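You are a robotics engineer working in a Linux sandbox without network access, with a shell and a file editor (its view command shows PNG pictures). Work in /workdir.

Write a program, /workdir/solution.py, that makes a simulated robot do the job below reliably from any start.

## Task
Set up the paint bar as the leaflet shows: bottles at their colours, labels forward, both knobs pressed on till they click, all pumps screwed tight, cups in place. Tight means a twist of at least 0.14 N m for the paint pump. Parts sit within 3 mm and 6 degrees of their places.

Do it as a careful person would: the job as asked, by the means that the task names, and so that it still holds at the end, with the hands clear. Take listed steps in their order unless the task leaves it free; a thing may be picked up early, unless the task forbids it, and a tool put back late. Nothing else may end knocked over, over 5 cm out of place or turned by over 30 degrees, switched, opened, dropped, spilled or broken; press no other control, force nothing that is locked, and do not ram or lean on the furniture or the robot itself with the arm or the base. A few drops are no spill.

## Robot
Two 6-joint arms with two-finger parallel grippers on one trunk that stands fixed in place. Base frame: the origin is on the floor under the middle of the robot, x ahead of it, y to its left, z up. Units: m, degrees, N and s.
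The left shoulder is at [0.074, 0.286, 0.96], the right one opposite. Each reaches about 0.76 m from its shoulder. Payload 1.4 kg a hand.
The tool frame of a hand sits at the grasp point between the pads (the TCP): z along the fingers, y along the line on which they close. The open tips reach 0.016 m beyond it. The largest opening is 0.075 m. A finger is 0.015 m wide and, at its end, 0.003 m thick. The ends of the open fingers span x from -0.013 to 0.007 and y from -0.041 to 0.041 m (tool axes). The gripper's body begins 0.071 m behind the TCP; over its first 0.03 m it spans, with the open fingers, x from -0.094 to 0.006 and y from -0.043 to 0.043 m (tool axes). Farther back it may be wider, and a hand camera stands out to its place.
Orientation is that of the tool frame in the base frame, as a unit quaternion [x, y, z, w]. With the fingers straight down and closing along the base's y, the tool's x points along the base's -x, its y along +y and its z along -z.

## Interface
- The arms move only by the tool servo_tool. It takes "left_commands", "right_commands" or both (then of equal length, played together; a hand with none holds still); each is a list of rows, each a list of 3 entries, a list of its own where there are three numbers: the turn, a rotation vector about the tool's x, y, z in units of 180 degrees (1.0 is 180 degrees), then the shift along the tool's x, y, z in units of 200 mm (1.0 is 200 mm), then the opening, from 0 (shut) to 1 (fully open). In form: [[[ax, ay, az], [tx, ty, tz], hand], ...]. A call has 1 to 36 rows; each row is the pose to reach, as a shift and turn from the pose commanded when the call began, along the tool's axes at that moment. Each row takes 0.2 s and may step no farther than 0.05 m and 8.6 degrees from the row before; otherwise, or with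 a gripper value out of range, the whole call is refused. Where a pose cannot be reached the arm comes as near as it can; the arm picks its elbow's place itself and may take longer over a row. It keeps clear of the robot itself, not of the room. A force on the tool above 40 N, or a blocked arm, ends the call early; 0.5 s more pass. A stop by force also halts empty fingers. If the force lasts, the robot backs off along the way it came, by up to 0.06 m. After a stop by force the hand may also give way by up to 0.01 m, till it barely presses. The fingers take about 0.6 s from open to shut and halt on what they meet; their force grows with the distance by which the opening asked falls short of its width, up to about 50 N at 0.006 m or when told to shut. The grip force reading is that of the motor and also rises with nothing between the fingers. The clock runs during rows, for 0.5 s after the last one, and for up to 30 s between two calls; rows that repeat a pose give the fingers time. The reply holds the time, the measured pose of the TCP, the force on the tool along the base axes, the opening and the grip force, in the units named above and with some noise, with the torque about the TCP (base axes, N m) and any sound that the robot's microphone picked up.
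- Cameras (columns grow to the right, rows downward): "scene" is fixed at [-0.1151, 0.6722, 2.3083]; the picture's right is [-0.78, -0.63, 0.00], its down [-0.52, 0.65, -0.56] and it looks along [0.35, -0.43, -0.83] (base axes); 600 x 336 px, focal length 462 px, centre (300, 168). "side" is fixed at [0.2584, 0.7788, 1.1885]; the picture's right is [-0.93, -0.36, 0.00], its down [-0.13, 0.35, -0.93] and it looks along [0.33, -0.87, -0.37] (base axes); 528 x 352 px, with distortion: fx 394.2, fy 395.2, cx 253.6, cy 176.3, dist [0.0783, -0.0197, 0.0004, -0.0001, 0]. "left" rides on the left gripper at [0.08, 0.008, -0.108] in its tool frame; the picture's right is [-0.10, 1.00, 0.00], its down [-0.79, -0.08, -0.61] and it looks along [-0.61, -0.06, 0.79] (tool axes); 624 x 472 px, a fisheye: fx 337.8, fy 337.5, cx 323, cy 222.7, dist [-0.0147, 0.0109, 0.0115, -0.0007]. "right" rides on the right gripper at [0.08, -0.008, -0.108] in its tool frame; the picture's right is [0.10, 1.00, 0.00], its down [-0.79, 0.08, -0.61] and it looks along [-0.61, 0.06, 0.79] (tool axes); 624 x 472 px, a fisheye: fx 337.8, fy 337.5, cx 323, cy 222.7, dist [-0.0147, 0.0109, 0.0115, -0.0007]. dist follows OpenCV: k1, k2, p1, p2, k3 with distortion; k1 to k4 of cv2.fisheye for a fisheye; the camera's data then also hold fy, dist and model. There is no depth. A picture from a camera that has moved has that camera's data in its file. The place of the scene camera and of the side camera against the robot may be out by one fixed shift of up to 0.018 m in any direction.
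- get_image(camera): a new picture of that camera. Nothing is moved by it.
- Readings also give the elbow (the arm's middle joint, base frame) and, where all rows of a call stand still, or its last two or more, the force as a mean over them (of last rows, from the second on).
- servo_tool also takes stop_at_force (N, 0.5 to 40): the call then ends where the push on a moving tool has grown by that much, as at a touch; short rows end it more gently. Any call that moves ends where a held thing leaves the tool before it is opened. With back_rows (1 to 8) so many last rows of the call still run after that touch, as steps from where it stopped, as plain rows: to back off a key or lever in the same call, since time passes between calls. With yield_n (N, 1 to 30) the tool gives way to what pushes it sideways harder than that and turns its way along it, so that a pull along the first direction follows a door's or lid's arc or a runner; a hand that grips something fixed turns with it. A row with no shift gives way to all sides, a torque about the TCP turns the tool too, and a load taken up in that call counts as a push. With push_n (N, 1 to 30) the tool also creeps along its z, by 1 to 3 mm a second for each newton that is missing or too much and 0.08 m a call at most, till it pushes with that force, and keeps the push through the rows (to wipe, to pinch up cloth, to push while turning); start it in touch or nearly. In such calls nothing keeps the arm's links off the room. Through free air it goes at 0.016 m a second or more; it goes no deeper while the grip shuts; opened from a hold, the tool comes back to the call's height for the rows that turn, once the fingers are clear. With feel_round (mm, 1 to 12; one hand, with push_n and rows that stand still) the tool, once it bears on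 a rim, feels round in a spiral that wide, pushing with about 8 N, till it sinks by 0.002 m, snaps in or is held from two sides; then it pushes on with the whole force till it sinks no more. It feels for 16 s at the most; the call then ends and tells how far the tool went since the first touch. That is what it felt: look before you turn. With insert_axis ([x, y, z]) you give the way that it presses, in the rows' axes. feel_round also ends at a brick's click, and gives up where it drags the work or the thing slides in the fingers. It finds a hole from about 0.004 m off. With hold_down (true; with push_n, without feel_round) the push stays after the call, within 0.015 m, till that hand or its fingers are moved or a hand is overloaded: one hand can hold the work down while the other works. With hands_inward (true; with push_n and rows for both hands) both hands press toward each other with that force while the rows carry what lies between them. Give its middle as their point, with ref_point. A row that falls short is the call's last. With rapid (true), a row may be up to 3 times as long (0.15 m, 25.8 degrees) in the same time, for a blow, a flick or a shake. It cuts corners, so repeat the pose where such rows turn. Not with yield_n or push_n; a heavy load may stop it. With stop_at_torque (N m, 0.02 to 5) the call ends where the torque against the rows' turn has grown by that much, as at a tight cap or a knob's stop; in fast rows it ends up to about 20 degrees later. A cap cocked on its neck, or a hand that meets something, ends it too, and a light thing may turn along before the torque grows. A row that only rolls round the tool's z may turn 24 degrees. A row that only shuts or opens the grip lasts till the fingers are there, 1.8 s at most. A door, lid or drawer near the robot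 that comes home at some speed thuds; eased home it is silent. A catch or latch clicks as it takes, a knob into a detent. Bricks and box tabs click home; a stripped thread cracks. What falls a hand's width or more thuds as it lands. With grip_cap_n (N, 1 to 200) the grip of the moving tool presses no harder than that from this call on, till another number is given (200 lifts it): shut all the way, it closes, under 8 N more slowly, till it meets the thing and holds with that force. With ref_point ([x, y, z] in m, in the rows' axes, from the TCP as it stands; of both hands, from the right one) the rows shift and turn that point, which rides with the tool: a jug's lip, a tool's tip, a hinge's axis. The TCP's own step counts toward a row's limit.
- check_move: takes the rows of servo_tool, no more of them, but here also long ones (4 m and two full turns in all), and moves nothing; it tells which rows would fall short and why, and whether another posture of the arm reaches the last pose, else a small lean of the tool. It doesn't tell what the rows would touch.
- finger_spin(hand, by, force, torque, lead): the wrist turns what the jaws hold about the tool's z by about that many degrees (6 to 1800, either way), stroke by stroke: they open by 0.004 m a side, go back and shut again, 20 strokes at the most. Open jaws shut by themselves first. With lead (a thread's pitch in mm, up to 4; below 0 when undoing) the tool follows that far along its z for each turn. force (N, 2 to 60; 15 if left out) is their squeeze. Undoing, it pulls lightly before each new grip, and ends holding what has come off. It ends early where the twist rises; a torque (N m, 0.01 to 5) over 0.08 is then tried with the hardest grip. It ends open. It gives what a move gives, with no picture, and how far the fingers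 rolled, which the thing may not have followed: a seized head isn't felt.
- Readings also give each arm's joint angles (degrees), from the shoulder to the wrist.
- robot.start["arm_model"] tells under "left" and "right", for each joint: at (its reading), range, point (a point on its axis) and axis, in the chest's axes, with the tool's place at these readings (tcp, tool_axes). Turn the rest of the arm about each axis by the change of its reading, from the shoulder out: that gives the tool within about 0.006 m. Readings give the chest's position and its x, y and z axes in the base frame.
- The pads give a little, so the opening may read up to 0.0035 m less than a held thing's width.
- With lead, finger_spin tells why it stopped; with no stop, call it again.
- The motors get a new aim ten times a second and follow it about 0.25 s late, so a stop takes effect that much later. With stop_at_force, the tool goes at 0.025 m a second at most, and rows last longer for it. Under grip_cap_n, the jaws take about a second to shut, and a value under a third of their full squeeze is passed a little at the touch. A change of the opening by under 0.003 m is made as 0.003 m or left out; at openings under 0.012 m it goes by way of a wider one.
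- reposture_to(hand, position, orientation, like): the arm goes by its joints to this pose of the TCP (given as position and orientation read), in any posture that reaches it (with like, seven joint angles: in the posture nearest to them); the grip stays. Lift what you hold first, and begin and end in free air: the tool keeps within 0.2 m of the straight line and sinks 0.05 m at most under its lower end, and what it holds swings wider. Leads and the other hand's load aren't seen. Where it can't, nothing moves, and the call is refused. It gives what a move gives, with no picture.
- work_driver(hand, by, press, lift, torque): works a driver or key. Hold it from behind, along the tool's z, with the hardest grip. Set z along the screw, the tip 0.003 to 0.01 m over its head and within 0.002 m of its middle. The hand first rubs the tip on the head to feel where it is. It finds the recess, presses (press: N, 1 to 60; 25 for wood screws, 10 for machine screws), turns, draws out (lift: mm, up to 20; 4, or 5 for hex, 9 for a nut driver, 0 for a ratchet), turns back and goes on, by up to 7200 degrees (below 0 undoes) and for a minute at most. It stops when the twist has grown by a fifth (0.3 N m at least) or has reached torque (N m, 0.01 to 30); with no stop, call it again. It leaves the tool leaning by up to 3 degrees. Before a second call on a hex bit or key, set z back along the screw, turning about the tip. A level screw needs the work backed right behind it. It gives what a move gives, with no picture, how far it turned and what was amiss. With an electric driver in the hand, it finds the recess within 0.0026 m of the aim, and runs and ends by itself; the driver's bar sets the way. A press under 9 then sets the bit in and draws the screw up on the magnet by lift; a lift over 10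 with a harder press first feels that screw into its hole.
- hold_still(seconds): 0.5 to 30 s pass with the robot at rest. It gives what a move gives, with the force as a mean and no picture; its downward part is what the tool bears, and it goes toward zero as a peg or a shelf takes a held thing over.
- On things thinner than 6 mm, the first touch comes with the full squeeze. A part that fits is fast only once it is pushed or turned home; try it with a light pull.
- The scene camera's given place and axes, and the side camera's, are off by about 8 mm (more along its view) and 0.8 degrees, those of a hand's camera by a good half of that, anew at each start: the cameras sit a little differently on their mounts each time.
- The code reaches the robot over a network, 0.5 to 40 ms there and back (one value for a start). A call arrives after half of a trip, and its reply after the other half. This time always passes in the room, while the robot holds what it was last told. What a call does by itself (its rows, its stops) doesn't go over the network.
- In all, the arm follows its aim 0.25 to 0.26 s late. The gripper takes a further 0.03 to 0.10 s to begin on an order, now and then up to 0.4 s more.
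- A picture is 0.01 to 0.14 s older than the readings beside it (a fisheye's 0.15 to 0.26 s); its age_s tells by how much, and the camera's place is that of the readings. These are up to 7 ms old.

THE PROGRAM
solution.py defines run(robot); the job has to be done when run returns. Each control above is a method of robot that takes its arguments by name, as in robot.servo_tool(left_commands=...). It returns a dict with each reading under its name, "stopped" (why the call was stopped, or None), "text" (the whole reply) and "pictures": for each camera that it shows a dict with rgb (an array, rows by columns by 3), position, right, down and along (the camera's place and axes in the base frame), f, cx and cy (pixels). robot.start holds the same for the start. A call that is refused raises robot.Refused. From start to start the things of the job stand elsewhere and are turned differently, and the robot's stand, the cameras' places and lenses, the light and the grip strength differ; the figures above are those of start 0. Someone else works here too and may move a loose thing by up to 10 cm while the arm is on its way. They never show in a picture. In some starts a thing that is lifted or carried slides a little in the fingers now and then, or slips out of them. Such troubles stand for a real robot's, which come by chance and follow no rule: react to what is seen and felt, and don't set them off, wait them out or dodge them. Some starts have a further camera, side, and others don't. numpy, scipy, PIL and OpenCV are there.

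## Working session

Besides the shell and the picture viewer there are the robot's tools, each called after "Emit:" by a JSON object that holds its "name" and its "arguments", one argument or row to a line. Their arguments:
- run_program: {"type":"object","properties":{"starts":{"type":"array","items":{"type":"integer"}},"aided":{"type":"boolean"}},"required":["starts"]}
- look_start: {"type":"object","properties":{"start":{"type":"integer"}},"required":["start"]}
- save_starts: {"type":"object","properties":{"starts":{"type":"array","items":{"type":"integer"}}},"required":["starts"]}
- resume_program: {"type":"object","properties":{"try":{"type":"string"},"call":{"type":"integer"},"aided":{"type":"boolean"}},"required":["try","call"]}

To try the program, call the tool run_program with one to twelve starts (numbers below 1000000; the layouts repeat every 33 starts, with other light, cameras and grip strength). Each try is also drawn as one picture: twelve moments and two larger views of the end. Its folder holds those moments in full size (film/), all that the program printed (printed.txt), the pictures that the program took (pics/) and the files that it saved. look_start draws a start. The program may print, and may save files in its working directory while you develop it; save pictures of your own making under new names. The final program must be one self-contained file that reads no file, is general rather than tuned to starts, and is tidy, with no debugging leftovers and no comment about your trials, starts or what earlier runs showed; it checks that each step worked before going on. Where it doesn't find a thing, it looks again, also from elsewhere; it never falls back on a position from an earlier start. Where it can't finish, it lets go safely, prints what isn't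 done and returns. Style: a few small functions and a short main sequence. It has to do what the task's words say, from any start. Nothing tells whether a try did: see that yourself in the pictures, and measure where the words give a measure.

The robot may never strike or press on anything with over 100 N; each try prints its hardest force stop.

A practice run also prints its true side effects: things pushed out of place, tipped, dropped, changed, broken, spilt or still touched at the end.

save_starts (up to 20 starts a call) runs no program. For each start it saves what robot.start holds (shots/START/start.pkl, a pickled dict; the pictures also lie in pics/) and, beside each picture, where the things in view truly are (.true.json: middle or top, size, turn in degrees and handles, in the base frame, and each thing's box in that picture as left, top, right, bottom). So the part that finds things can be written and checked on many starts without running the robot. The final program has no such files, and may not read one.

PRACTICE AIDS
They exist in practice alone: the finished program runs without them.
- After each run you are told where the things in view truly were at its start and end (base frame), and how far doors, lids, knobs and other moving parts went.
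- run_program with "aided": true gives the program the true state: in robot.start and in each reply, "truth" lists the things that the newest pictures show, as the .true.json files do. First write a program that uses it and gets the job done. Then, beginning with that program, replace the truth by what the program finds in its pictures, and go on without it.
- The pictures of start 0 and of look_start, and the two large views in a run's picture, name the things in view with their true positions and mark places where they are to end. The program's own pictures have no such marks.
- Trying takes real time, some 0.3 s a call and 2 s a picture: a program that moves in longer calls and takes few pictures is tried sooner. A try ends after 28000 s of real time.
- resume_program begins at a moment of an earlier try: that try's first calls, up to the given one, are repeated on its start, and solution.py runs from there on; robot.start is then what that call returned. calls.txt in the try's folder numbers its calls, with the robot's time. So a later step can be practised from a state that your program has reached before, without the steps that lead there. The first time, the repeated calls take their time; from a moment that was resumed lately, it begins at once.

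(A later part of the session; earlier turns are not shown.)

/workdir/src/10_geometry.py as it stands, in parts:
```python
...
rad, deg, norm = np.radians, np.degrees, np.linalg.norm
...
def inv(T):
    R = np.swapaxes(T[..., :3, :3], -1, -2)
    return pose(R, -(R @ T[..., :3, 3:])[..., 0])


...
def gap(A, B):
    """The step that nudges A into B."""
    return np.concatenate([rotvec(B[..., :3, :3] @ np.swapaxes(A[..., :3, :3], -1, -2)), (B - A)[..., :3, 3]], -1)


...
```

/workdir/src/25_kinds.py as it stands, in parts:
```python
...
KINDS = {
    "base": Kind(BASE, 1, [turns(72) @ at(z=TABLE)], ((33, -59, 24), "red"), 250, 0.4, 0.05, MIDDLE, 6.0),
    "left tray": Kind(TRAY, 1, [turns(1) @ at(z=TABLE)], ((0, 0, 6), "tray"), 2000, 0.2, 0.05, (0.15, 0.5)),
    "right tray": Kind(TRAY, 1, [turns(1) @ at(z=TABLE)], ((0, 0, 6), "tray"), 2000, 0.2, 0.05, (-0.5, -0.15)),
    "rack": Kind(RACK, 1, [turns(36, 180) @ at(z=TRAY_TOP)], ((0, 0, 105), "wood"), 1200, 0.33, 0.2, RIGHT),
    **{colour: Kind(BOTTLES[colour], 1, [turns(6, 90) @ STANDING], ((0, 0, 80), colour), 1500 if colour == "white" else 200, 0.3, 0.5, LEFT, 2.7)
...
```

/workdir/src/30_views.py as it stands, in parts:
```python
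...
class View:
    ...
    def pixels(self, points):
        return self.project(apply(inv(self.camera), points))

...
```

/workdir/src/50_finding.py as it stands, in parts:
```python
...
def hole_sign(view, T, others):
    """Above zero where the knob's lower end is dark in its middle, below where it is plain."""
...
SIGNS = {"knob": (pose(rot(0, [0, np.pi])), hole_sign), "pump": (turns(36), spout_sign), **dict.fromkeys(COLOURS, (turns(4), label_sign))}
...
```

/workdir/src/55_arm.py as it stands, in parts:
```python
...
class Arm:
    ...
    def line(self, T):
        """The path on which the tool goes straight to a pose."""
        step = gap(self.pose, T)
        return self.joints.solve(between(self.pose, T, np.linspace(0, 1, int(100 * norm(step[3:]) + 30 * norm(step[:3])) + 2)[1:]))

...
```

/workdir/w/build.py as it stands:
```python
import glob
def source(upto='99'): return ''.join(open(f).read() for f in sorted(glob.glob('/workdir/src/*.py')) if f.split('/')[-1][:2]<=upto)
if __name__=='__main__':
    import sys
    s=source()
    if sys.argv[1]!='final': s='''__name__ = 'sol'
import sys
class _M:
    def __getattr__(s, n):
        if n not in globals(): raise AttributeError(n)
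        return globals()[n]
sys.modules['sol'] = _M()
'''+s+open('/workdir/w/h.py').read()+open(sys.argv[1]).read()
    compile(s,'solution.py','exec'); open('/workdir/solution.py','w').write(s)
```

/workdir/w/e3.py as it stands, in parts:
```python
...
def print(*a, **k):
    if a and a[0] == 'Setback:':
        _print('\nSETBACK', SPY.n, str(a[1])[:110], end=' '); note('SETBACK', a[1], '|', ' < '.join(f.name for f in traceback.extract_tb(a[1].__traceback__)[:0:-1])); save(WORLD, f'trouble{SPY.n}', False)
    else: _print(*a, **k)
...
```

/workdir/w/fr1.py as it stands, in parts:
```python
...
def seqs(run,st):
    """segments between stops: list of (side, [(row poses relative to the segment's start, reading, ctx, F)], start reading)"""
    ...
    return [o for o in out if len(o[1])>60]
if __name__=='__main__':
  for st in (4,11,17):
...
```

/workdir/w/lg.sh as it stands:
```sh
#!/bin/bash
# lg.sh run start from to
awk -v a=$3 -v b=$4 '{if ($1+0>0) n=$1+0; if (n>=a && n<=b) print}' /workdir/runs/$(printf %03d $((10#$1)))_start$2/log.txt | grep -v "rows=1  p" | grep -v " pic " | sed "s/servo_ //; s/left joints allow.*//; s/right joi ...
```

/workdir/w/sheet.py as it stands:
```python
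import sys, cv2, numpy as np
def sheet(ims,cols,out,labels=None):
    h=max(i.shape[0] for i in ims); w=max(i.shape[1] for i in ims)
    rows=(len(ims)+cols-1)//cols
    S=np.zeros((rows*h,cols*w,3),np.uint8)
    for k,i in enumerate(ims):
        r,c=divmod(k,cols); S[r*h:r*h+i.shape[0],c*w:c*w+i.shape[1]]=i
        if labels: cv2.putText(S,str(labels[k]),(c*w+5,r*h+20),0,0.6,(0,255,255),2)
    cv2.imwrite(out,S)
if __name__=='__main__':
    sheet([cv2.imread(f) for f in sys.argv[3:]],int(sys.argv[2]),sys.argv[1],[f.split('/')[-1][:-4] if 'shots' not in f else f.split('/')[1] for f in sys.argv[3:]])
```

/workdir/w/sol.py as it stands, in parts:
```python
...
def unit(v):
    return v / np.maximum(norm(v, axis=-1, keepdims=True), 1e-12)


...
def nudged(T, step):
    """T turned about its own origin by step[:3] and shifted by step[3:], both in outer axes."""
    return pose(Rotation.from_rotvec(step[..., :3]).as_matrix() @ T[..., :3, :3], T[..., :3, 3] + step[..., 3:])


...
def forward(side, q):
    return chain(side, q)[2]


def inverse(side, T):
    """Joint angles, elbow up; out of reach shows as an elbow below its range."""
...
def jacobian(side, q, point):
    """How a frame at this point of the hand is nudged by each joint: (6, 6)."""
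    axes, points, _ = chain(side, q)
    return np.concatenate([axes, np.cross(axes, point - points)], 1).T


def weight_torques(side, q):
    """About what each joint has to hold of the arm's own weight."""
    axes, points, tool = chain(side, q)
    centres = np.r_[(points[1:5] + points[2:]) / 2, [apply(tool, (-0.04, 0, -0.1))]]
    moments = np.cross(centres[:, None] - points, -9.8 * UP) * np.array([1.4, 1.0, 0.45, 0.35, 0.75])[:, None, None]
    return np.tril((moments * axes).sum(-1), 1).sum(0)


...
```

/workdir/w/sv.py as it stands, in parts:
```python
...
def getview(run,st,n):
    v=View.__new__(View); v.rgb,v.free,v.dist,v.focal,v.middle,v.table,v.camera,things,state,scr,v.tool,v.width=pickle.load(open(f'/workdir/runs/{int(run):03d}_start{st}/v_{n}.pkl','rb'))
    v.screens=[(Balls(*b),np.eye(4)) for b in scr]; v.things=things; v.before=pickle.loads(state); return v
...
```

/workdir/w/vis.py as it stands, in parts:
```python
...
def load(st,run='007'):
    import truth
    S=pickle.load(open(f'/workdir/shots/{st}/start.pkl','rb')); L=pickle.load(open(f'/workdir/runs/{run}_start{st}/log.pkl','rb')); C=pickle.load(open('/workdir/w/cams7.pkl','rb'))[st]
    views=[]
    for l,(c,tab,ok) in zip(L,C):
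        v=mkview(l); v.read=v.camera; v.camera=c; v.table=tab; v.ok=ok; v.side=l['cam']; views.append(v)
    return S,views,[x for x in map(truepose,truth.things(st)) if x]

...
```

```bash
cd /workdir/w && cat > fr3.py <<'E'
from fr1 import *
D=[]
for st in (4,11,17):
    for side,seg,T0 in seqs(16,st):
        if len(seg)<400: continue
        Q=np.array([inverse(side,T) for P,T,c,F in seg]); 
        prev=np.r_[[inverse(side,T0)],Q[:-1]]; dq=Q-prev
        ok=np.array([('aim' in c and c['push'] is None and not c['load'] and norm(F)<4 and len(P)>3) for P,T,c,F in seg])&(Q[:,3]<rad(74))
        last=np.array([P[-1] for P,T,c,F in seg]); tau=np.array([weight_torques(side,q) for q in Q])
        J=np.array([jacobian(side,q,forward(side,q)[:3,3]) for q in Q])
        D.append((st,side,T0,Q[ok],dq[ok],last[ok],tau[ok],J[ok]))
def M(J,lam,w,n):
    W=np.r_[[w]*3,[1]*3][:,None]*J; H=np.swapaxes(W,1,2)@W
    return np.eye(6)-np.linalg.matrix_power(lam**2*np.linalg.inv(H+lam**2*np.eye(6)),n)
def fit1(d,lam,w,n):
    st,side,T0,Q,dq,last,tau,J=d; Mm=M(J,lam,w,n); use=abs(dq)>rad(2)
    def res(x):
        sl=(Mm@(inverse(side,nudged(T0,x[:6])@last)-Q)[...,None])[...,0]
        pred=np.sign(dq)*(x[6:12]+x[12:18]*abs(tau))+x[18:24]*tau
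        return np.r_[(deg(sl)-pred)[use],x[12:18]*[100,.1,.1,1,1,100],x[18:24]*[100,.1,.1,1,1,100]]
    r=least_squares(res,np.zeros(24),loss='soft_l1',f_scale=0.1); R=np.full(Q.shape,np.nan); R[use]=r.fun[:-12]
    return r.x,R
if __name__=='__main__':
  for lam,w,n in [(1e-4,1,1),(0.02,1,1),(0.04,1,1),(0.04,0.3,1),(0.08,0.3,1),(0.08,0.3,4),(0.04,.1,1)]:
    R=np.concatenate([fit1(d,lam,w,n)[1] for d in D]); print(lam,w,n,np.nanmean(abs(R),0),np.sqrt(np.nanmean(R**2,0)))
  for d in D:
    x,R=fit1(d,1e-4,1,1); Q=d[3]
    print(d[0],d[1],[('%d'%a,np.nanmean(abs(R[(deg(Q[:,2])>a)&(deg(Q[:,2])<a+20)]),0)[1:4].round(2).tolist()) for a in (30,50,70,90)])
E
python fr3.py 2>&1 | grep -v Warn
```

```text
  print(d[0],d[1],[('%d'%a,np.nanmean(abs(R[(deg(Q[:,2])>a)&(deg(Q[:,2])<a+20)]),0)[1:4].round(2).tolist()) for a in (30,50,70,90)])
0.0001 1 1 [0.15 0.24 0.37 0.26 0.18 0.19] [0.2  0.32 0.52 0.36 0.27 0.26]
0.02 1 1 [0.14 0.23 0.36 0.25 0.17 0.19] [0.19 0.31 0.49 0.34 0.26 0.25]
0.04 1 1 [0.14 0.22 0.32 0.23 0.17 0.19] [0.19 0.3  0.44 0.32 0.26 0.25]
0.04 0.3 1 [0.14 0.21 0.3  0.21 0.17 0.18] [0.19 0.29 0.41 0.29 0.26 0.24]
0.08 0.3 1 [0.13 0.18 0.22 0.17 0.15 0.16] [0.17 0.25 0.3  0.22 0.23 0.21]
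0.08 0.3 4 [0.14 0.23 0.34 0.24 0.17 0.19] [0.2  0.31 0.47 0.33 0.26 0.25]
0.04 0.1 1 [0.13 0.19 0.23 0.17 0.14 0.16] [0.18 0.26 0.31 0.22 0.21 0.21]
4 right [('30', [nan, 1.71, 1.06]), ('50', [0.27, 0.56, 0.34]), ('70', [0.27, 0.42, 0.27]), ('90', [0.32, 0.38, 0.3])]
4 right [('30', [0.93, 2.9, 2.13]), ('50', [0.14, 0.5, 0.25]), ('70', [0.22, 0.48, 0.31]), ('90', [0.19, 0.34, 0.24])]
11 left [('30', [nan, nan, nan]), ('50', [0.24, 0.52, 0.19]), ('70', [0.27, 0.39, 0.23]), ('90', [0.25, 0.3, 0.15])]
11 right [('30', [0.08, 0.66, 0.35]), ('50', [0.25, 0.47, 0.31]), ('70', [0.24, 0.29, 0.23]), ('90', [0.16, 0.24, 0.25])]
17 left [('30', [0.59, 0.46, 0.55]), ('50', [0.17, 0.68, 0.28]), ('70', [0.27, 0.45, 0.27]), ('90', [0.23, 0.32, 0.28])]
17 right [('30', [0.29, 0.96, 0.35]), ('50', [0.27, 0.41, 0.28]), ('70', [0.27, 0.36, 0.22]), ('90', [0.22, 0.32, 0.27])]
```

```bash
cd /workdir/w && cat > fr4.py <<'E'
from vis import *
np.set_printoptions(suppress=True,precision=2,linewidth=170)
rows=[]
for a in sys.argv[1:]:
  run,st=a.split(':')
  FR=pickle.load(open(f'/workdir/runs/{int(run):03d}_start{st}/fr.pkl','rb')); last=dict(FR[0])
  for s,r,T,stopped,F,M,ctx in FR[1:]:
    if 'aim' in ctx and ctx['push'] is None and not stopped and norm(F)<4 and len(r)<25:
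        A=forward(s,ctx['aim']); rows.append(np.r_[1e3*(A-last[s])[:3,3],1e3*(T-A)[:3,3],deg(ctx['aim'][1:3]),bool(ctx['load']),deg(norm(gap(A,T)[:3])),int(st)])
    last[s]=T
R=np.array(rows); d=norm(R[:,:3],axis=1)
for name,m in (('<3',d<3),('3-8',(d>=3)&(d<8)),('8-50',(d>=8)&(d<50)),('>50',d>=50)):
    for lo,hi in ((20,48),(48,65),(65,85),(85,160)):
        k=m&(R[:,7]>=lo)&(R[:,7]<hi)
        if k.sum()>2:
            want,err=R[k,:3],R[k,3:6]
            print(name,(lo,hi),k.sum(),'want xy %.1f z %.1f'%(np.sqrt((want[:,:2]**2).sum(1).mean()),np.sqrt((want[:,2]**2).mean())),'| err xy %.1f z %.1f mean z %.1f'%(np.sqrt((err[:,:2]**2).sum(1).mean()),np.sqrt((err[:,2]**2).mean()),err[:,2].mean()),'overshoot z %.1f xy %.1f'%((np.sign(want[:,2])*err[:,2]).mean(),(unit(want[:,:2])*err[:,:2]).sum(1).mean()),'rot %.2f'%R[k,9].mean())
E
python fr4.py 16:4 16:11 16:17
```

```text
<3 (20, 48) 5 want xy 1.6 z 1.1 | err xy 1.0 z 2.0 mean z -1.9 overshoot z -1.0 xy 0.4 rot 0.38
<3 (48, 65) 26 want xy 1.7 z 1.2 | err xy 1.2 z 2.2 mean z -0.7 overshoot z 0.1 xy 0.3 rot 0.31
<3 (65, 85) 90 want xy 1.5 z 1.3 | err xy 1.3 z 1.7 mean z -0.1 overshoot z -0.3 xy 0.1 rot 0.33
<3 (85, 160) 303 want xy 1.5 z 1.3 | err xy 1.1 z 1.2 mean z -0.0 overshoot z 0.0 xy 0.0 rot 0.33
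3-8 (20, 48) 6 want xy 2.8 z 3.6 | err xy 1.7 z 4.3 mean z 1.7 overshoot z 1.4 xy -0.8 rot 0.41
3-8 (48, 65) 35 want xy 2.8 z 4.0 | err xy 1.6 z 2.5 mean z -0.5 overshoot z -0.2 xy 0.2 rot 0.42
3-8 (65, 85) 84 want xy 2.7 z 3.9 | err xy 1.4 z 2.5 mean z -0.2 overshoot z -0.1 xy -0.0 rot 0.46
3-8 (85, 160) 186 want xy 3.1 z 3.3 | err xy 1.4 z 1.6 mean z -0.1 overshoot z -0.5 xy -0.0 rot 0.39
8-50 (20, 48) 26 want xy 12.2 z 27.6 | err xy 4.5 z 2.4 mean z -0.4 overshoot z 0.4 xy 0.2 rot 0.71
8-50 (48, 65) 125 want xy 13.4 z 25.4 | err xy 2.6 z 4.4 mean z -1.0 overshoot z -0.0 xy 0.3 rot 0.53
8-50 (65, 85) 192 want xy 10.8 z 25.8 | err xy 1.7 z 2.4 mean z -0.7 overshoot z -0.1 xy 0.2 rot 0.41
8-50 (85, 160) 375 want xy 18.3 z 23.3 | err xy 2.1 z 2.0 mean z -0.3 overshoot z -0.4 xy 0.4 rot 0.40
>50 (20, 48) 35 want xy 231.0 z 107.9 | err xy 6.7 z 5.0 mean z 3.4 overshoot z 0.9 xy 1.6 rot 1.02
>50 (48, 65) 100 want xy 242.7 z 132.0 | err xy 2.9 z 4.5 mean z 0.6 overshoot z -0.4 xy 0.6 rot 0.71
>50 (65, 85) 209 want xy 198.4 z 81.6 | err xy 2.2 z 2.2 mean z 0.6 overshoot z -0.2 xy 0.6 rot 0.47
>50 (85, 160) 658 want xy 212.4 z 79.6 | err xy 2.3 z 2.3 mean z 0.2 overshoot z -0.1 xy 0.4 rot 0.46
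```

```bash
cd /workdir/w && cat > fr5.py <<'E'
from fr1 import *
def data(run,st,minlen=400):
    for side,seg,T0 in seqs(run,st):
        if len(seg)<minlen: continue
        Q=np.array([inverse(side,T) for P,T,c,F in seg]); prev=np.r_[[inverse(side,T0)],Q[:-1]]
        last=np.array([P[-1] for P,T,c,F in seg]); before=np.r_[[np.eye(4)],last[:-1]]
        ok=np.array([('aim' in c and c['push'] is None and not c['load'] and norm(F)<4 and len(P)<=5) for P,T,c,F in seg])&(Q[:,3]<rad(74))
        yield side,T0,Q[ok],prev[ok],before[ok],last[ok],np.array([weight_torques(side,q) for q in Q[ok]])
def fit0(side,T0,Q,prev,before,last,tau):
    def res(x):
        o=inverse(side,nudged(T0,x[:6])@last); a=x[6:12]+x[12:18]*abs(tau)
        return np.r_[(deg(o-Q)-np.clip(deg(o-prev),-a,a)).ravel(),x[12:18]*[100,.1,.1,1,1,100]]
    return least_squares(res,np.r_[np.zeros(6),[0.2]*6,np.zeros(6)],loss='soft_l1',f_scale=0.1)
if __name__=='__main__':
  ims=[]
  for st in (11,17):
    for d in data(16,st):
        side,T0,Q,prev,before,last,tau=d; r=fit0(*d); x=r.x; o=inverse(side,nudged(T0,x[:6])@last); ob=inverse(side,nudged(T0,x[:6])@before)
        print(st,side,len(Q),x[6:18],np.sqrt((r.fun[:-6].reshape(-1,6)**2).mean(0)))
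        row=[]
        for j in range(6):
            im=np.full((240,260,3),255,np.uint8); cv2.line(im,(0,120),(260,120),(200,200,200)); cv2.line(im,(130,0),(130,240),(200,200,200)); cv2.rectangle(im,(0,0),(259,239),(0,0,0))
            for a,b,c in zip(np.clip(deg(o-prev)[:,j],-2.5,2.5),deg(o-Q)[:,j],deg(ob-prev)[:,j]): cv2.circle(im,(int(130+50*a),int(120-100*b)),2,(0,0,255) if c>0 else (255,0,0),-1)
            row.append(im)
        ims.append(np.hstack(row))
  cv2.imwrite('a.png',np.vstack(ims))
E
python fr5.py
```

```text
11 left 69 [ 0.13 -0.13  1.29  0.34  0.32  0.25  0.    0.09 -0.17  0.01  0.05 -0.  ] [0.13 0.27 0.5  0.32 0.14 0.2 ]
11 right 87 [0.23 0.6  0.17 0.22 0.32 0.32 0.   0.01 0.05 0.37 0.22 0.  ] [0.13 0.19 0.33 0.29 0.13 0.18]
17 left 96 [ 0.27 -0.31  0.26  0.3   0.34  0.35 -0.    0.1   0.04 -0.    0.33 -0.  ] [0.14 0.22 0.4  0.37 0.16 0.2 ]
17 right 126 [ 0.17  0.24 -0.53  0.13  0.31  0.27  0.    0.05  0.2   0.4   0.39 -0.  ] [0.14 0.27 0.42 0.34 0.14 0.18]
```

View /workdir/w/a.png

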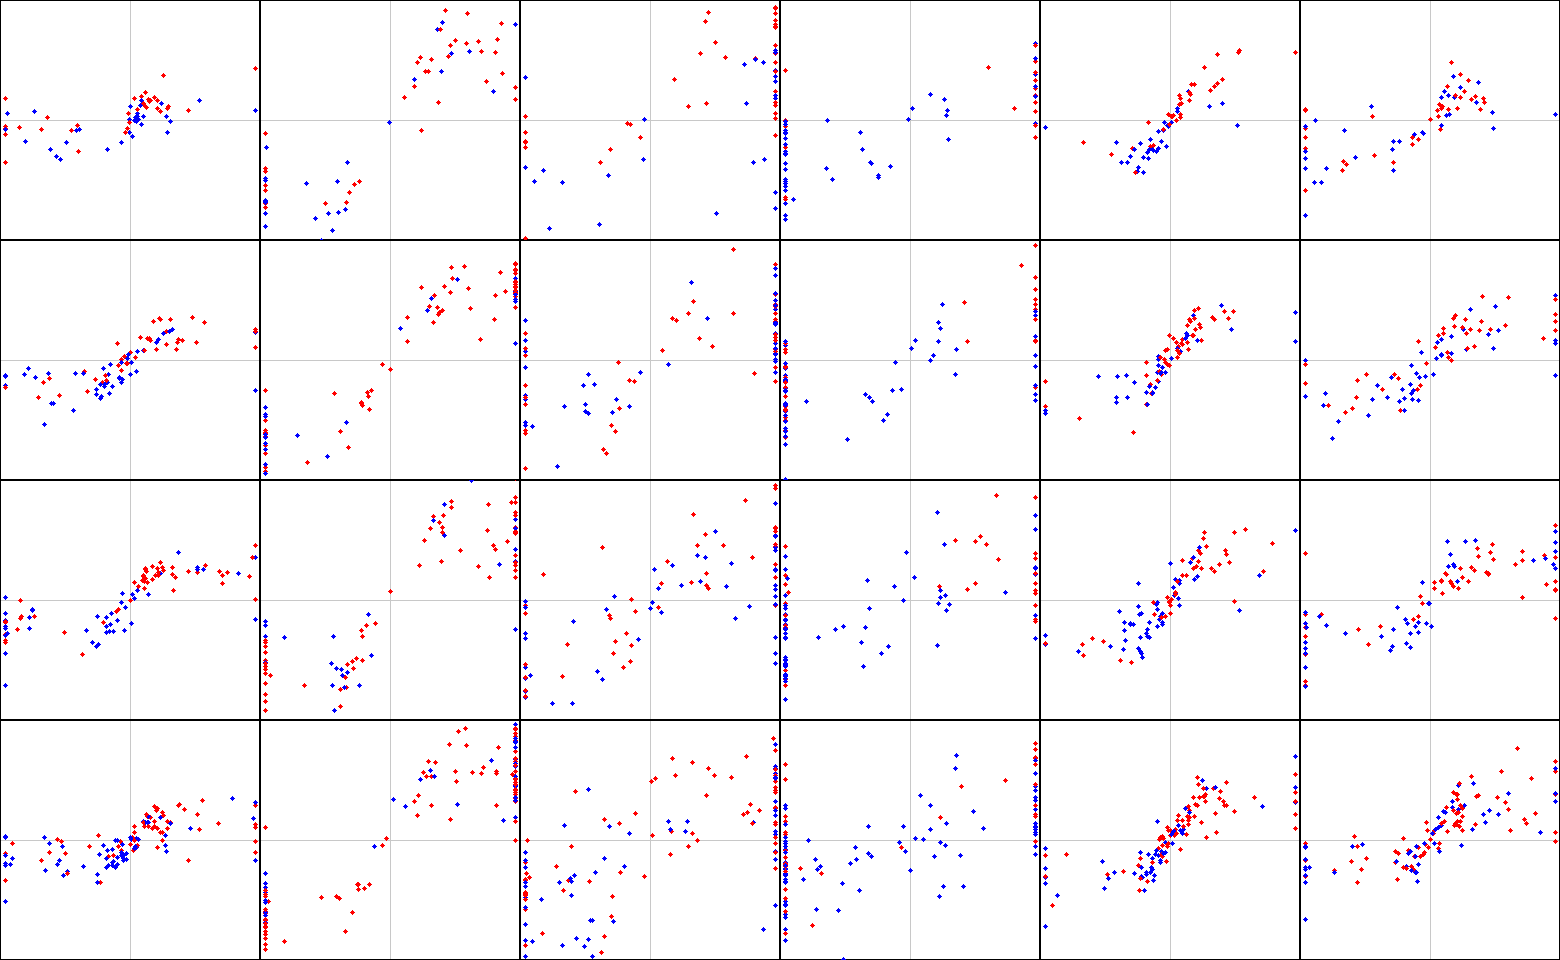

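```bash
cd /workdir/w && cat > fr6.py <<'E'
from fr1 import *
ims=[]
for side,seg,T0 in seqs(16,17):
    Q=np.array([inverse(side,T) for P,T,c,F in seg]); last=np.array([P[-1] for P,T,c,F in seg]); prev=np.r_[[inverse(side,T0)],Q[:-1]]
    ok=np.array([('aim' in c and c['push'] is None and not c['load'] and norm(F)<4) for P,T,c,F in seg])&(Q[:,3]<rad(74)); dq=Q-prev; use=ok[:,None]&(abs(dq)>rad(1.5))
    def res(x): return (deg(inverse(side,nudged(T0,x[:6])@last)-Q)-np.sign(dq)*x[6:12])[use]
    x=least_squares(res,np.zeros(12),loss='soft_l1',f_scale=0.1).x; S=deg(inverse(side,nudged(T0,x[:6])@last)-Q); n=np.array([len(s[0]) for s in seg])
    for mode in range(3):
        row=[]
        for j in range(6):
            im=np.full((170,260,3),255,np.uint8); cv2.line(im,(0,85),(260,85),(200,200,200)); cv2.rectangle(im,(0,0),(259,169),(0,0,0))
            X=[np.arange(len(Q)),Q[:,j],np.log(abs(dq[:,j])/n+1e-4)][mode][use[:,j]]; X=(X-X.min())/np.ptp(X)
            for a,b,c in zip(X,S[use[:,j],j],dq[use[:,j],j]): cv2.circle(im,(int(5+250*a),int(85-65*b)),2,(0,0,255) if c>0 else (255,0,0),-1)
            row.append(im)
        ims.append(np.hstack(row))
cv2.imwrite('a.png',np.vstack(ims))
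E
python fr6.py
```

```text
(no output)
```

View /workdir/w/a.png

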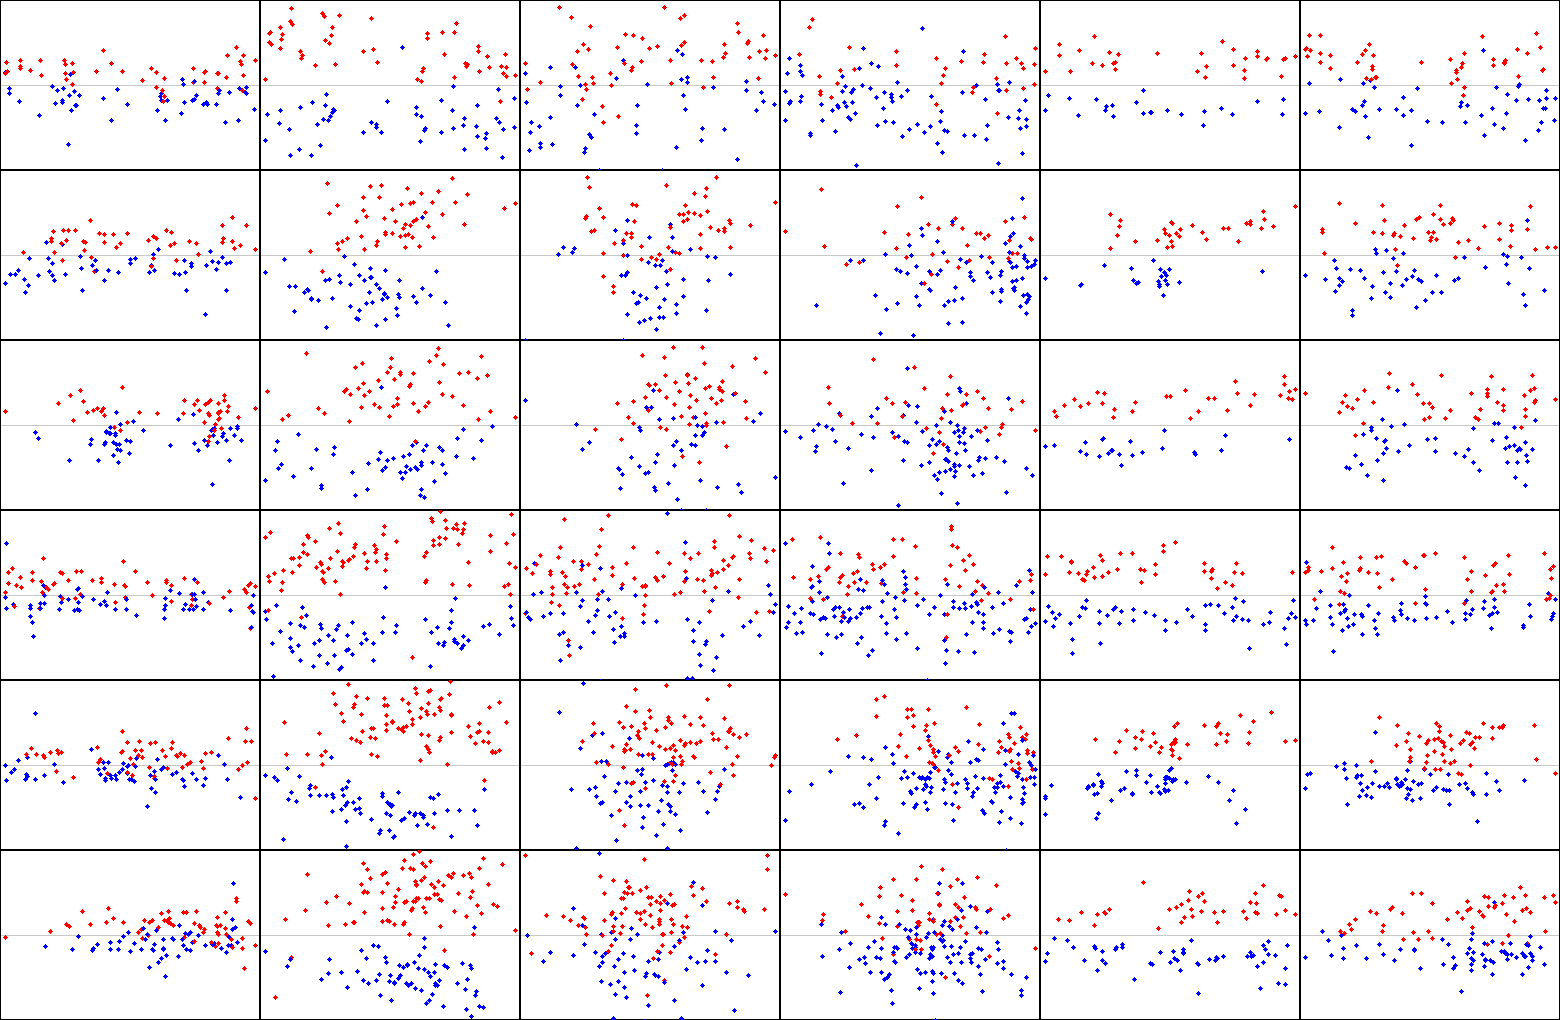

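```bash
cd /workdir/w && cat > fr7.py <<'E'
from fr1 import *
for st in (11,17):
 for side,seg,T0 in seqs(16,st):
    if len(seg)<400: continue
    Q=np.array([inverse(side,T) for P,T,c,F in seg]); last=np.array([P[-1] for P,T,c,F in seg]); prev=np.r_[[inverse(side,T0)],Q[:-1]]
    ok=np.array([('aim' in c and c['push'] is None and not c['load'] and norm(F)<4) for P,T,c,F in seg])&(Q[:,3]<rad(74)); dq=Q-prev
    # direction over the last rows
    O=[inverse(side,T0@np.r_[[last[k-1] if k else np.eye(4)],s[0]]) for k,s in enumerate(seg)]
    sg=np.zeros(Q.shape); z=np.zeros(6)
    for k,o in enumerate(O):
        for d in np.diff(o,axis=0): z=np.clip(z+d/rad(0.4),-1,1)
        sg[k]=z
    X=np.c_[sg][ok]
    def res(x):
        S=deg(inverse(side,nudged(T0,x[:6])@last)-Q)[ok]; C=np.linalg.lstsq(X,S,rcond=None)[0]; res.C=C; return (S-X@C).ravel()
    r=least_squares(res,np.zeros(6),loss='soft_l1',f_scale=0.2); R=res(r.x).reshape(-1,6)
    print(st,side,ok.sum(),'rms',R.std(0)); print(np.c_[res.C.T,np.full(6,9),np.corrcoef(R.T)])
E
python fr7.py
```

```text
11 left 121 rms [0.16 0.37 0.5  0.29 0.17 0.22]
[[ 0.13 -0.01 -0.   -0.02  0.02 -0.01  9.    1.   -0.01 -0.05 -0.15  0.49  0.66]
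 [-0.05  0.65  0.   -0.    0.04  0.    9.   -0.01  1.   -0.81  0.25  0.29 -0.09]
 [ 0.04 -0.08  0.35 -0.09 -0.01 -0.06  9.   -0.05 -0.81  1.   -0.58 -0.34  0.08]
 [ 0.03  0.06 -0.04  0.35 -0.02 -0.03  9.   -0.15  0.25 -0.58  1.   -0.06 -0.1 ]
 [ 0.02  0.02  0.02  0.03  0.3   0.    9.    0.49  0.29 -0.34 -0.06  1.    0.32]
 [-0.    0.01 -0.03 -0.02  0.03  0.28  9.    0.66 -0.09  0.08 -0.1   0.32  1.  ]]
11 right 131 rms [0.13 0.23 0.33 0.31 0.14 0.2 ]
[[ 0.22 -0.01  0.02  0.01  0.03 -0.01  9.    1.   -0.07  0.03 -0.17  0.38  0.69]
 [ 0.04  0.64  0.04 -0.   -0.01 -0.05  9.   -0.07  1.   -0.58  0.24 -0.02 -0.17]
 [-0.12 -0.09  0.35 -0.04  0.07  0.07  9.    0.03 -0.58  1.   -0.71  0.07  0.06]
 [ 0.09  0.02  0.01  0.36 -0.02 -0.02  9.   -0.17  0.24 -0.71  1.   -0.12 -0.18]
 [-0.01 -0.    0.01 -0.    0.32  0.03  9.    0.38 -0.02  0.07 -0.12  1.    0.3 ]
 [-0.02  0.01  0.05  0.03  0.02  0.3   9.    0.69 -0.17  0.06 -0.18  0.3   1.  ]]
17 left 159 rms [0.16 0.3  0.44 0.36 0.16 0.23]
[[ 0.23  0.04  0.   -0.01  0.03 -0.    9.    1.   -0.03 -0.07  0.14  0.47  0.66]
 [-0.    0.59 -0.04 -0.02  0.01 -0.01  9.   -0.03  1.   -0.73  0.52 -0.14  0.01]
 [-0.03 -0.05  0.4  -0.01  0.03 -0.02  9.   -0.07 -0.73  1.   -0.74  0.08 -0.16]
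 [ 0.03  0.05 -0.05  0.29 -0.04 -0.06  9.    0.14  0.52 -0.74  1.    0.05  0.23]
 [-0.    0.04  0.   -0.03  0.35  0.01  9.    0.47 -0.14  0.08  0.05  1.    0.33]
 [-0.02  0.04 -0.   -0.01  0.04  0.34  9.    0.66  0.01 -0.16  0.23  0.33  1.  ]]
17 right 219 rms [0.17 0.32 0.49 0.37 0.16 0.19]
[[ 0.13 -0.02  0.    0.    0.02  0.    9.    1.   -0.06  0.04  0.02  0.43  0.69]
 [-0.05  0.63 -0.    0.04  0.1   0.04  9.   -0.06  1.   -0.7   0.25 -0.07  0.02]
 [ 0.07 -0.08  0.34 -0.05 -0.13 -0.06  9.    0.04 -0.7   1.   -0.71  0.05 -0.01]
 [-0.02  0.02  0.03  0.28  0.07  0.03  9.    0.02  0.25 -0.71  1.    0.06  0.02]
 [ 0.   -0.01 -0.01  0.01  0.34  0.04  9.    0.43 -0.07  0.05  0.06  1.    0.35]
 [-0.   -0.01  0.01 -0.02 -0.01  0.29  9.    0.69  0.02 -0.01  0.02  0.35  1.  ]]
```

```bash
cd /workdir/w && cat > fr8.py <<'E'
from fr1 import *
st=17
for side,seg,T0 in seqs(16,st)[1:]:
    Q=np.array([inverse(side,T) for P,T,c,F in seg]); last=np.array([P[-1] for P,T,c,F in seg]); prev=np.r_[[inverse(side,T0)],Q[:-1]]
    ok=np.array([(c.get('push') is None and norm(F)<4) for P,T,c,F in seg])&(Q[:,3]<rad(84)); ld=np.array([bool(c.get('load')) for P,T,c,F in seg])
    O=[inverse(side,T0@np.r_[[last[k-1] if k else np.eye(4)],s[0]]) for k,s in enumerate(seg)]
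    sg=np.zeros(Q.shape); z=np.zeros(6); a=rad([.2,.63,.38,.33,.33,.3])
    for k,o in enumerate(O):
        for d in np.diff(o,axis=0): z=np.clip(z+d/a,-1,1)
        sg[k]=z
    J=np.array([jacobian(side,q,forward(side,q)[:3,3]) for q in Q])
    def res(x): return inverse(side,nudged(T0,x[:6])@last)-Q-sg*a
    r=least_squares(lambda x:deg(res(x))[ok&~ld].ravel(),np.zeros(6),loss='soft_l1',f_scale=0.2); R=(J@res(r.x)[...,None])[...,0]
    for k in range(int(sys.argv[1]),int(sys.argv[2])):
        print(k,len(seg[k][0]),'move',(1e3*(T0@last[k]-T0@last[k-1])[:3,3]).round(1),'res mm',(1e3*R[k,3:]).round(1),'deg',deg(R[k,:3]).round(2),'L' if ld[k] else '','' if ok[k] else 'P')
E
python fr8.py 20 75
```

```text
20 11 move [ -59.5  198.6 -173.3] res mm [-1.8 -1.5  3.1] deg [-0.1  -0.08 -0.14]  
21 1 move [0. 0. 0.] res mm [-1.2 -2.2  2.9] deg [-0.18 -0.07 -0.28]  
22 3 move [  7.3  -5.6 -18.4] res mm [-2.6  0.3 -0.4] deg [-0.06  0.09  0.06]  
23 3 move [ 6.4  2.1 16.6] res mm [-4.8 -0.8  0.9] deg [-0.39  0.41  0.01]  
24 1 move [0. 0. 0.] res mm [-4.8 -0.8  0.8] deg [-0.39  0.41  0.01]  
25 3 move [  4.8  -4.1 -26.8] res mm [-1.9 -0.  -3. ] deg [-0.23  0.41  0.08]  
26 2 move [ 1.5  1.3 -2.4] res mm [-0.3  1.1  0.1] deg [0.13 0.02 0.2 ]  
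27 1 move [0. 0. 0.] res mm [0.2 0.3 0.2] deg [-0.26 -0.11 -0.14]  
28 6 move [18.1 10.7 71.4] res mm [15.5  9.8 28.9] deg [ 2.27 -4.27 -0.05] L P
29 13 move [-131.8    5.8  -16. ] res mm [12.9 10.9 20.4] deg [ 2.08 -3.27  0.16] L P
30 8 move [ -1.7  -0.7 -38.2] res mm [12.2 10.7 15.6] deg [ 2.05 -2.8  -0.12] L P
31 7 move [-16.5 -11.2 -23.4] res mm [-1.   0.8 -2.3] deg [ 0.15  0.26 -0.2 ] L P
32 1 move [0. 0. 0.] res mm [0.2 1.2 0.9] deg [ 0.29 -0.07 -0.28]  
33 4 move [-20.1   1.2  38.9] res mm [-1.8  0.4  1. ] deg [-0.22  0.09 -0.05]  
34 1 move [0. 0. 0.] res mm [-1.8  0.4  1. ] deg [-0.22  0.09 -0.05]  
35 9 move [  50.9 -149.1  167.6] res mm [-1.5 -0.1  2.4] deg [-0.01 -0.35  0.14]  
36 14 move [-191.1 -293.7   74.3] res mm [-0.4 -1.4 -1.1] deg [0.08 0.28 0.16]  
37 1 move [0. 0. 0.] res mm [-0.2 -0.7 -1.8] deg [ 0.04  0.63 -0.08]  
38 19 move [ 204.6  409.4 -155. ] res mm [-1.6 -3.  -0.6] deg [ 0.07  0.26 -0.13]  
39 1 move [0. 0. 0.] res mm [-1.6 -3.1 -0.5] deg [ 0.07  0.26 -0.13]  
40 1 move [0. 0. 0.] res mm [-1.6 -3.1 -0.5] deg [ 0.07  0.26 -0.13]  
41 1 move [0. 0. 0.] res mm [-1.6 -3.1 -0.5] deg [ 0.07  0.26 -0.13]  
42 1 move [0. 0. 0.] res mm [-1.7 -3.2 -0.3] deg [ 0.07  0.26 -0.13]  
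43 1 move [0. 0. 0.] res mm [-1.8 -3.3 -0.3] deg [ 0.07  0.26 -0.13]  
44 19 move [-208.4 -410.2  147.4] res mm [ 2.6 -0.5 -1.1] deg [-0.06  0.05 -0.13]  
45 1 move [0. 0. 0.] res mm [ 3.7 -0.7 -1.1] deg [-0.08 -0.06 -0.12]  
46 22 move [ 95.4 332.3 -60.8] res mm [ 0.5  0.3 -2.5] deg [-0.07  0.29 -0.07]  
47 1 move [0. 0. 0.] res mm [ 0.6  0.2 -2.4] deg [ 0.02  0.23 -0.08]  
48 1 move [0. 0. 0.] res mm [ 0.7  0.2 -1.9] deg [ 0.02  0.23 -0.08]  
49 1 move [0. 0. 0.] res mm [ 0.8  0.2 -1.9] deg [ 0.02  0.23 -0.08]  
50 22 move [ -90.3 -333.9   58.8] res mm [1.  0.1 2.4] deg [-0.51 -0.45 -0.01]  
51 1 move [0. 0. 0.] res mm [0.9 1.  1.9] deg [-0.49 -0.33 -0.02]  
52 16 move [ 197.1  318.3 -102.8] res mm [-1.   0.   0.4] deg [0.13 0.47 0.01]  
53 1 move [0. 0. 0.] res mm [-0.9  0.1  0.6] deg [ 0.09  0.33 -0.04]  
54 1 move [0. 0. 0.] res mm [-1.   0.   0.8] deg [ 0.09  0.33 -0.04]  
55 1 move [0. 0. 0.] res mm [-1.  -0.1  0.9] deg [ 0.09  0.33 -0.04]  
56 16 move [-199.5 -315.9  103.4] res mm [-0.7 -0.8  0.7] deg [-0.28 -0.07  0.07]  
57 1 move [0. 0. 0.] res mm [ 0.7 -0.6  0.9] deg [-0.08 -0.21  0.22]  
58 10 move [ 83.1 210.2 -45.5] res mm [-0.7  0.8 -1.1] deg [ 0.13  0.35 -0.18]  
59 1 move [0. 0. 0.] res mm [-0.6  0.8 -1. ] deg [ 0.13  0.35 -0.18]  
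60 1 move [0. 0. 0.] res mm [-0.5  0.7 -0.9] deg [ 0.13  0.35 -0.18]  
61 1 move [0. 0. 0.] res mm [-0.   0.3 -0.7] deg [ 0.04  0.23 -0.23]  
62 1 move [0. 0. 0.] res mm [ 0.1  0.2 -0.6] deg [ 0.06  0.26 -0.34]  
63 1 move [0. 0. 0.] res mm [-0.5  0.1 -0.6] deg [ 0.11  0.7  -0.19]  
64 9 move [ 149.1   17.9 -181.3] res mm [-1.3 -1.2  2.5] deg [-0.21 -0.11 -0.19]  
65 1 move [0. 0. 0.] res mm [-1.3 -1.2  2.5] deg [-0.21 -0.11 -0.19]  
66 3 move [  7.4  -4.8 -17.4] res mm [-0.8  0.   1.5] deg [-0.1  -0.24 -0.03]  
67 2 move [-4.3 -2.4 -2.1] res mm [-1.1  0.8  2.6] deg [-0.18  0.1   0.05]  
68 1 move [0. 0. 0.] res mm [-1.1  0.8  2.7] deg [-0.18  0.1   0.05]  
69 3 move [ 11.    2.9 -16.7] res mm [ 0.5 -0.7  1.9] deg [-0.14 -0.21 -0.17]  
70 1 move [0. 0. 0.] res mm [-0.4 -0.7  2. ] deg [-0.14 -0.1  -0.17]  
71 4 move [ 3.2 -0.  41.3] res mm [1.2 0.6 3. ] deg [-0.12 -0.69 -0.02] L 
72 1 move [0. 0. 0.] res mm [1.2 0.6 3. ] deg [-0.12 -0.69 -0.02]  
73 7 move [-39.5  55.2 127.3] res mm [ 1.8 -2.2  4. ] deg [ 0.21 -0.64  0.25] L 
74 10 move [-55.  153.3  24. ] res mm [0.5 0.2 2.6] deg [ 0.36 -0.43  0.1 ] L 
```

```bash
cd /workdir/w && python sv.py 16 4 1584:pump:130 1586:pump:130 1573:pump:130 && W=200 bash lg.sh 016 4 1562 1574 | cut -c1-200
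```

```text
1562 t=1921.5 r rows=2 p=[ 410.4 -241.5 769.9] F=[0.7, 0.4, -0.5] w=50.2 stops so far: 6 err=[-0.6 -0.6 -0.7] 0.1 
1563 t=1923.1 r rows=1 {'grip_cap_n': 30} p=[ 410.5 -242.5 770.1] F=[-0.2, 0.5, -0.3] w=32.0 stops so far: 6
1564 t=1924.0 r rows=2 p=[ 412.7 -242. 782.2] F=[-0.4, 0.4, -1.4] w=32.0 stops so far: 6 err=[2.1 0.5 2.1] 0.3 
# look 1566 r pum 0.54/40(2) blu 0.53/26(0) red 0.54/19(3)
# width 32.0 pump true [266. 38. 33.] yaw -1 tilt 90 z [0.75, 0.795] | mine [266.8 38.4 31.2] yaw -0.2 tilt 89.5
1567 t=1928.9 r rows=16 p=[ 473.3 -253.7 1203.5] F=[0.2, -0.7, 0.5] w=32.0 stops so far: 6 err=[1. 0.5 3.1] 0.4 
1568 t=1933.8 r rows=22 p=[ 447. 59.5 1017.8] F=[-0.1, -1.5, -0.6] w=32.0 stops so far: 6 err=[0.2 0.3 3. ] 0.3 
1569 t=1934.8 l rows=1 {'grip_cap_n': 200} p=[ 264.4 472.8 1031.1] F=[-0.4, 1.1, 0.1] w=75.0 stops so far: 6
1570 t=1938.0 l rows=13 p=[ 426.5 198.6 1005.6] F=[0.1, -0.3, -0.7] w=75.0 stops so far: 6 err=[0.6 1.8 0.1] 0.6 
1571 t=1939.0 r rows=2 p=[ 444.5 60.7 1013.8] F=[-0.9, 0.2, -0.2] w=32.0 stops so far: 6 err=[-0.2 0.7 3.6] 0.4 
# look 1573 r bas 0.56/38(1) pum 0.48/44(1) pla 0.61/58(1) kno 0.72/21(1)
```

View /workdir/w/a.png

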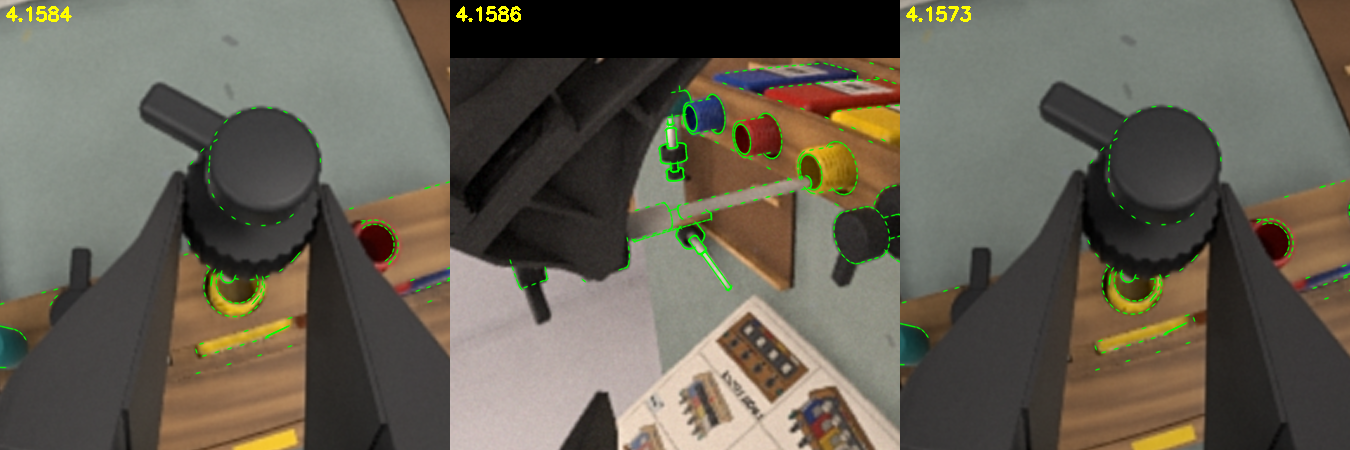

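```bash
cd /workdir/w && bash lg.sh 016 4 487 640 | grep "^# look" | cut -c1-120 | head -30; cat > kn.py <<'E'
from sv import *
ims=[];labels=[]
run,st=sys.argv[1:3]
for n in sys.argv[3:]:
    v=getview(run,st,n); ks=[T for nm,T in v.things if nm=='knob']; T=min(ks,key=lambda T:norm(T[:3,3]-v.camera[:3,3])+(1 if abs(T[2,3]-0.8815)<0.004 else 0))
    c=v.pixels(T[:3,3]).astype(int); im=cv2.copyMakeBorder(v.rgb[...,::-1],50,50,50,50,0)[c[1]:c[1]+100,c[0]:c[0]+100]
    ims.append(cv2.resize(im,(300,300),interpolation=cv2.INTER_CUBIC)); S=v.screens+[(KINDS[a].shape,b) for a,b in v.things if b is not T]
    labels.append(n+' %.2f %.2f'%tuple(hole_sign(v,T@w,S) for w in SIGNS['knob'][0])+' f%.2f'%(-T[:3,2]@unit(v.camera[:3,3]-T[:3,3])))
sheet(ims,5,'/workdir/w/a.png',labels)
E
python kn.py 16 4 $(bash lg.sh 016 4 487 640 | grep "^# look" | awk '{print $3}' | sed -n '1,3p;5p;6p;9p;10p;13,20p' | tr '\n' ' ')
```

```text
# look 492 r kno 0.57/30!(1)
# look 496 r kno 0.80/30(1)
# look 500 r kno 0.75/28(3) blu 0.58/17(1)
# look 504 r kno 0.73/28(3) blu 0.72/13(0)
# look 509 r kno 0.64/11!(3) blu 0.74/11(0)
# look 512 r kno 0.74/11(2)
# look 518 r kno 0.80/28(4)
# look 521 r kno 0.75/30(3)
# look 525 r kno 0.80/28(2)
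# look 529 r kno 0.65/28(2)
# look 534 r 
# look 538 r kno 0.90/10(2)
# look 544 r kno 0.81/28(4)
# look 547 r kno 0.74/30(0) blu 0.80/16(2)
# look 551 r kno 0.75/30(3)
# look 555 r kno 0.68/30(3)
# look 561 r kno 0.82/10(1)
# look 566 r kno 0.81/10(1)
# look 572 r kno 0.66/30(4)
# look 575 r kno 0.68/30(4)
# look 579 r kno 0.72/30(4)
# look 582 r kno 0.73/30(3)
# look 588 r kno 0.52/17!(2)
# look 595 r bas 0.43/24!(1) kno 0.44/17!(5) blu 0.46/44(3) red 0.49/37(1) pla 0.48/68(1)
# look 597 l bas 0.71/105(2) kno 0.67/19(5) yel 0.46/37(1) whi 0.50/12(0) pla 0.47/83(2)
# look 601 r bas 0.46/39!(1) kno 0.31/18!(1) blu 0.56/44(1) red 0.42/37(2) pla 0.88/14(0)
# look 603 l bas 0.67/105(1) kno 0.80/23(4) yel 0.60/37(3) whi 0.66/12(0) pla 0.51/86(2)
```

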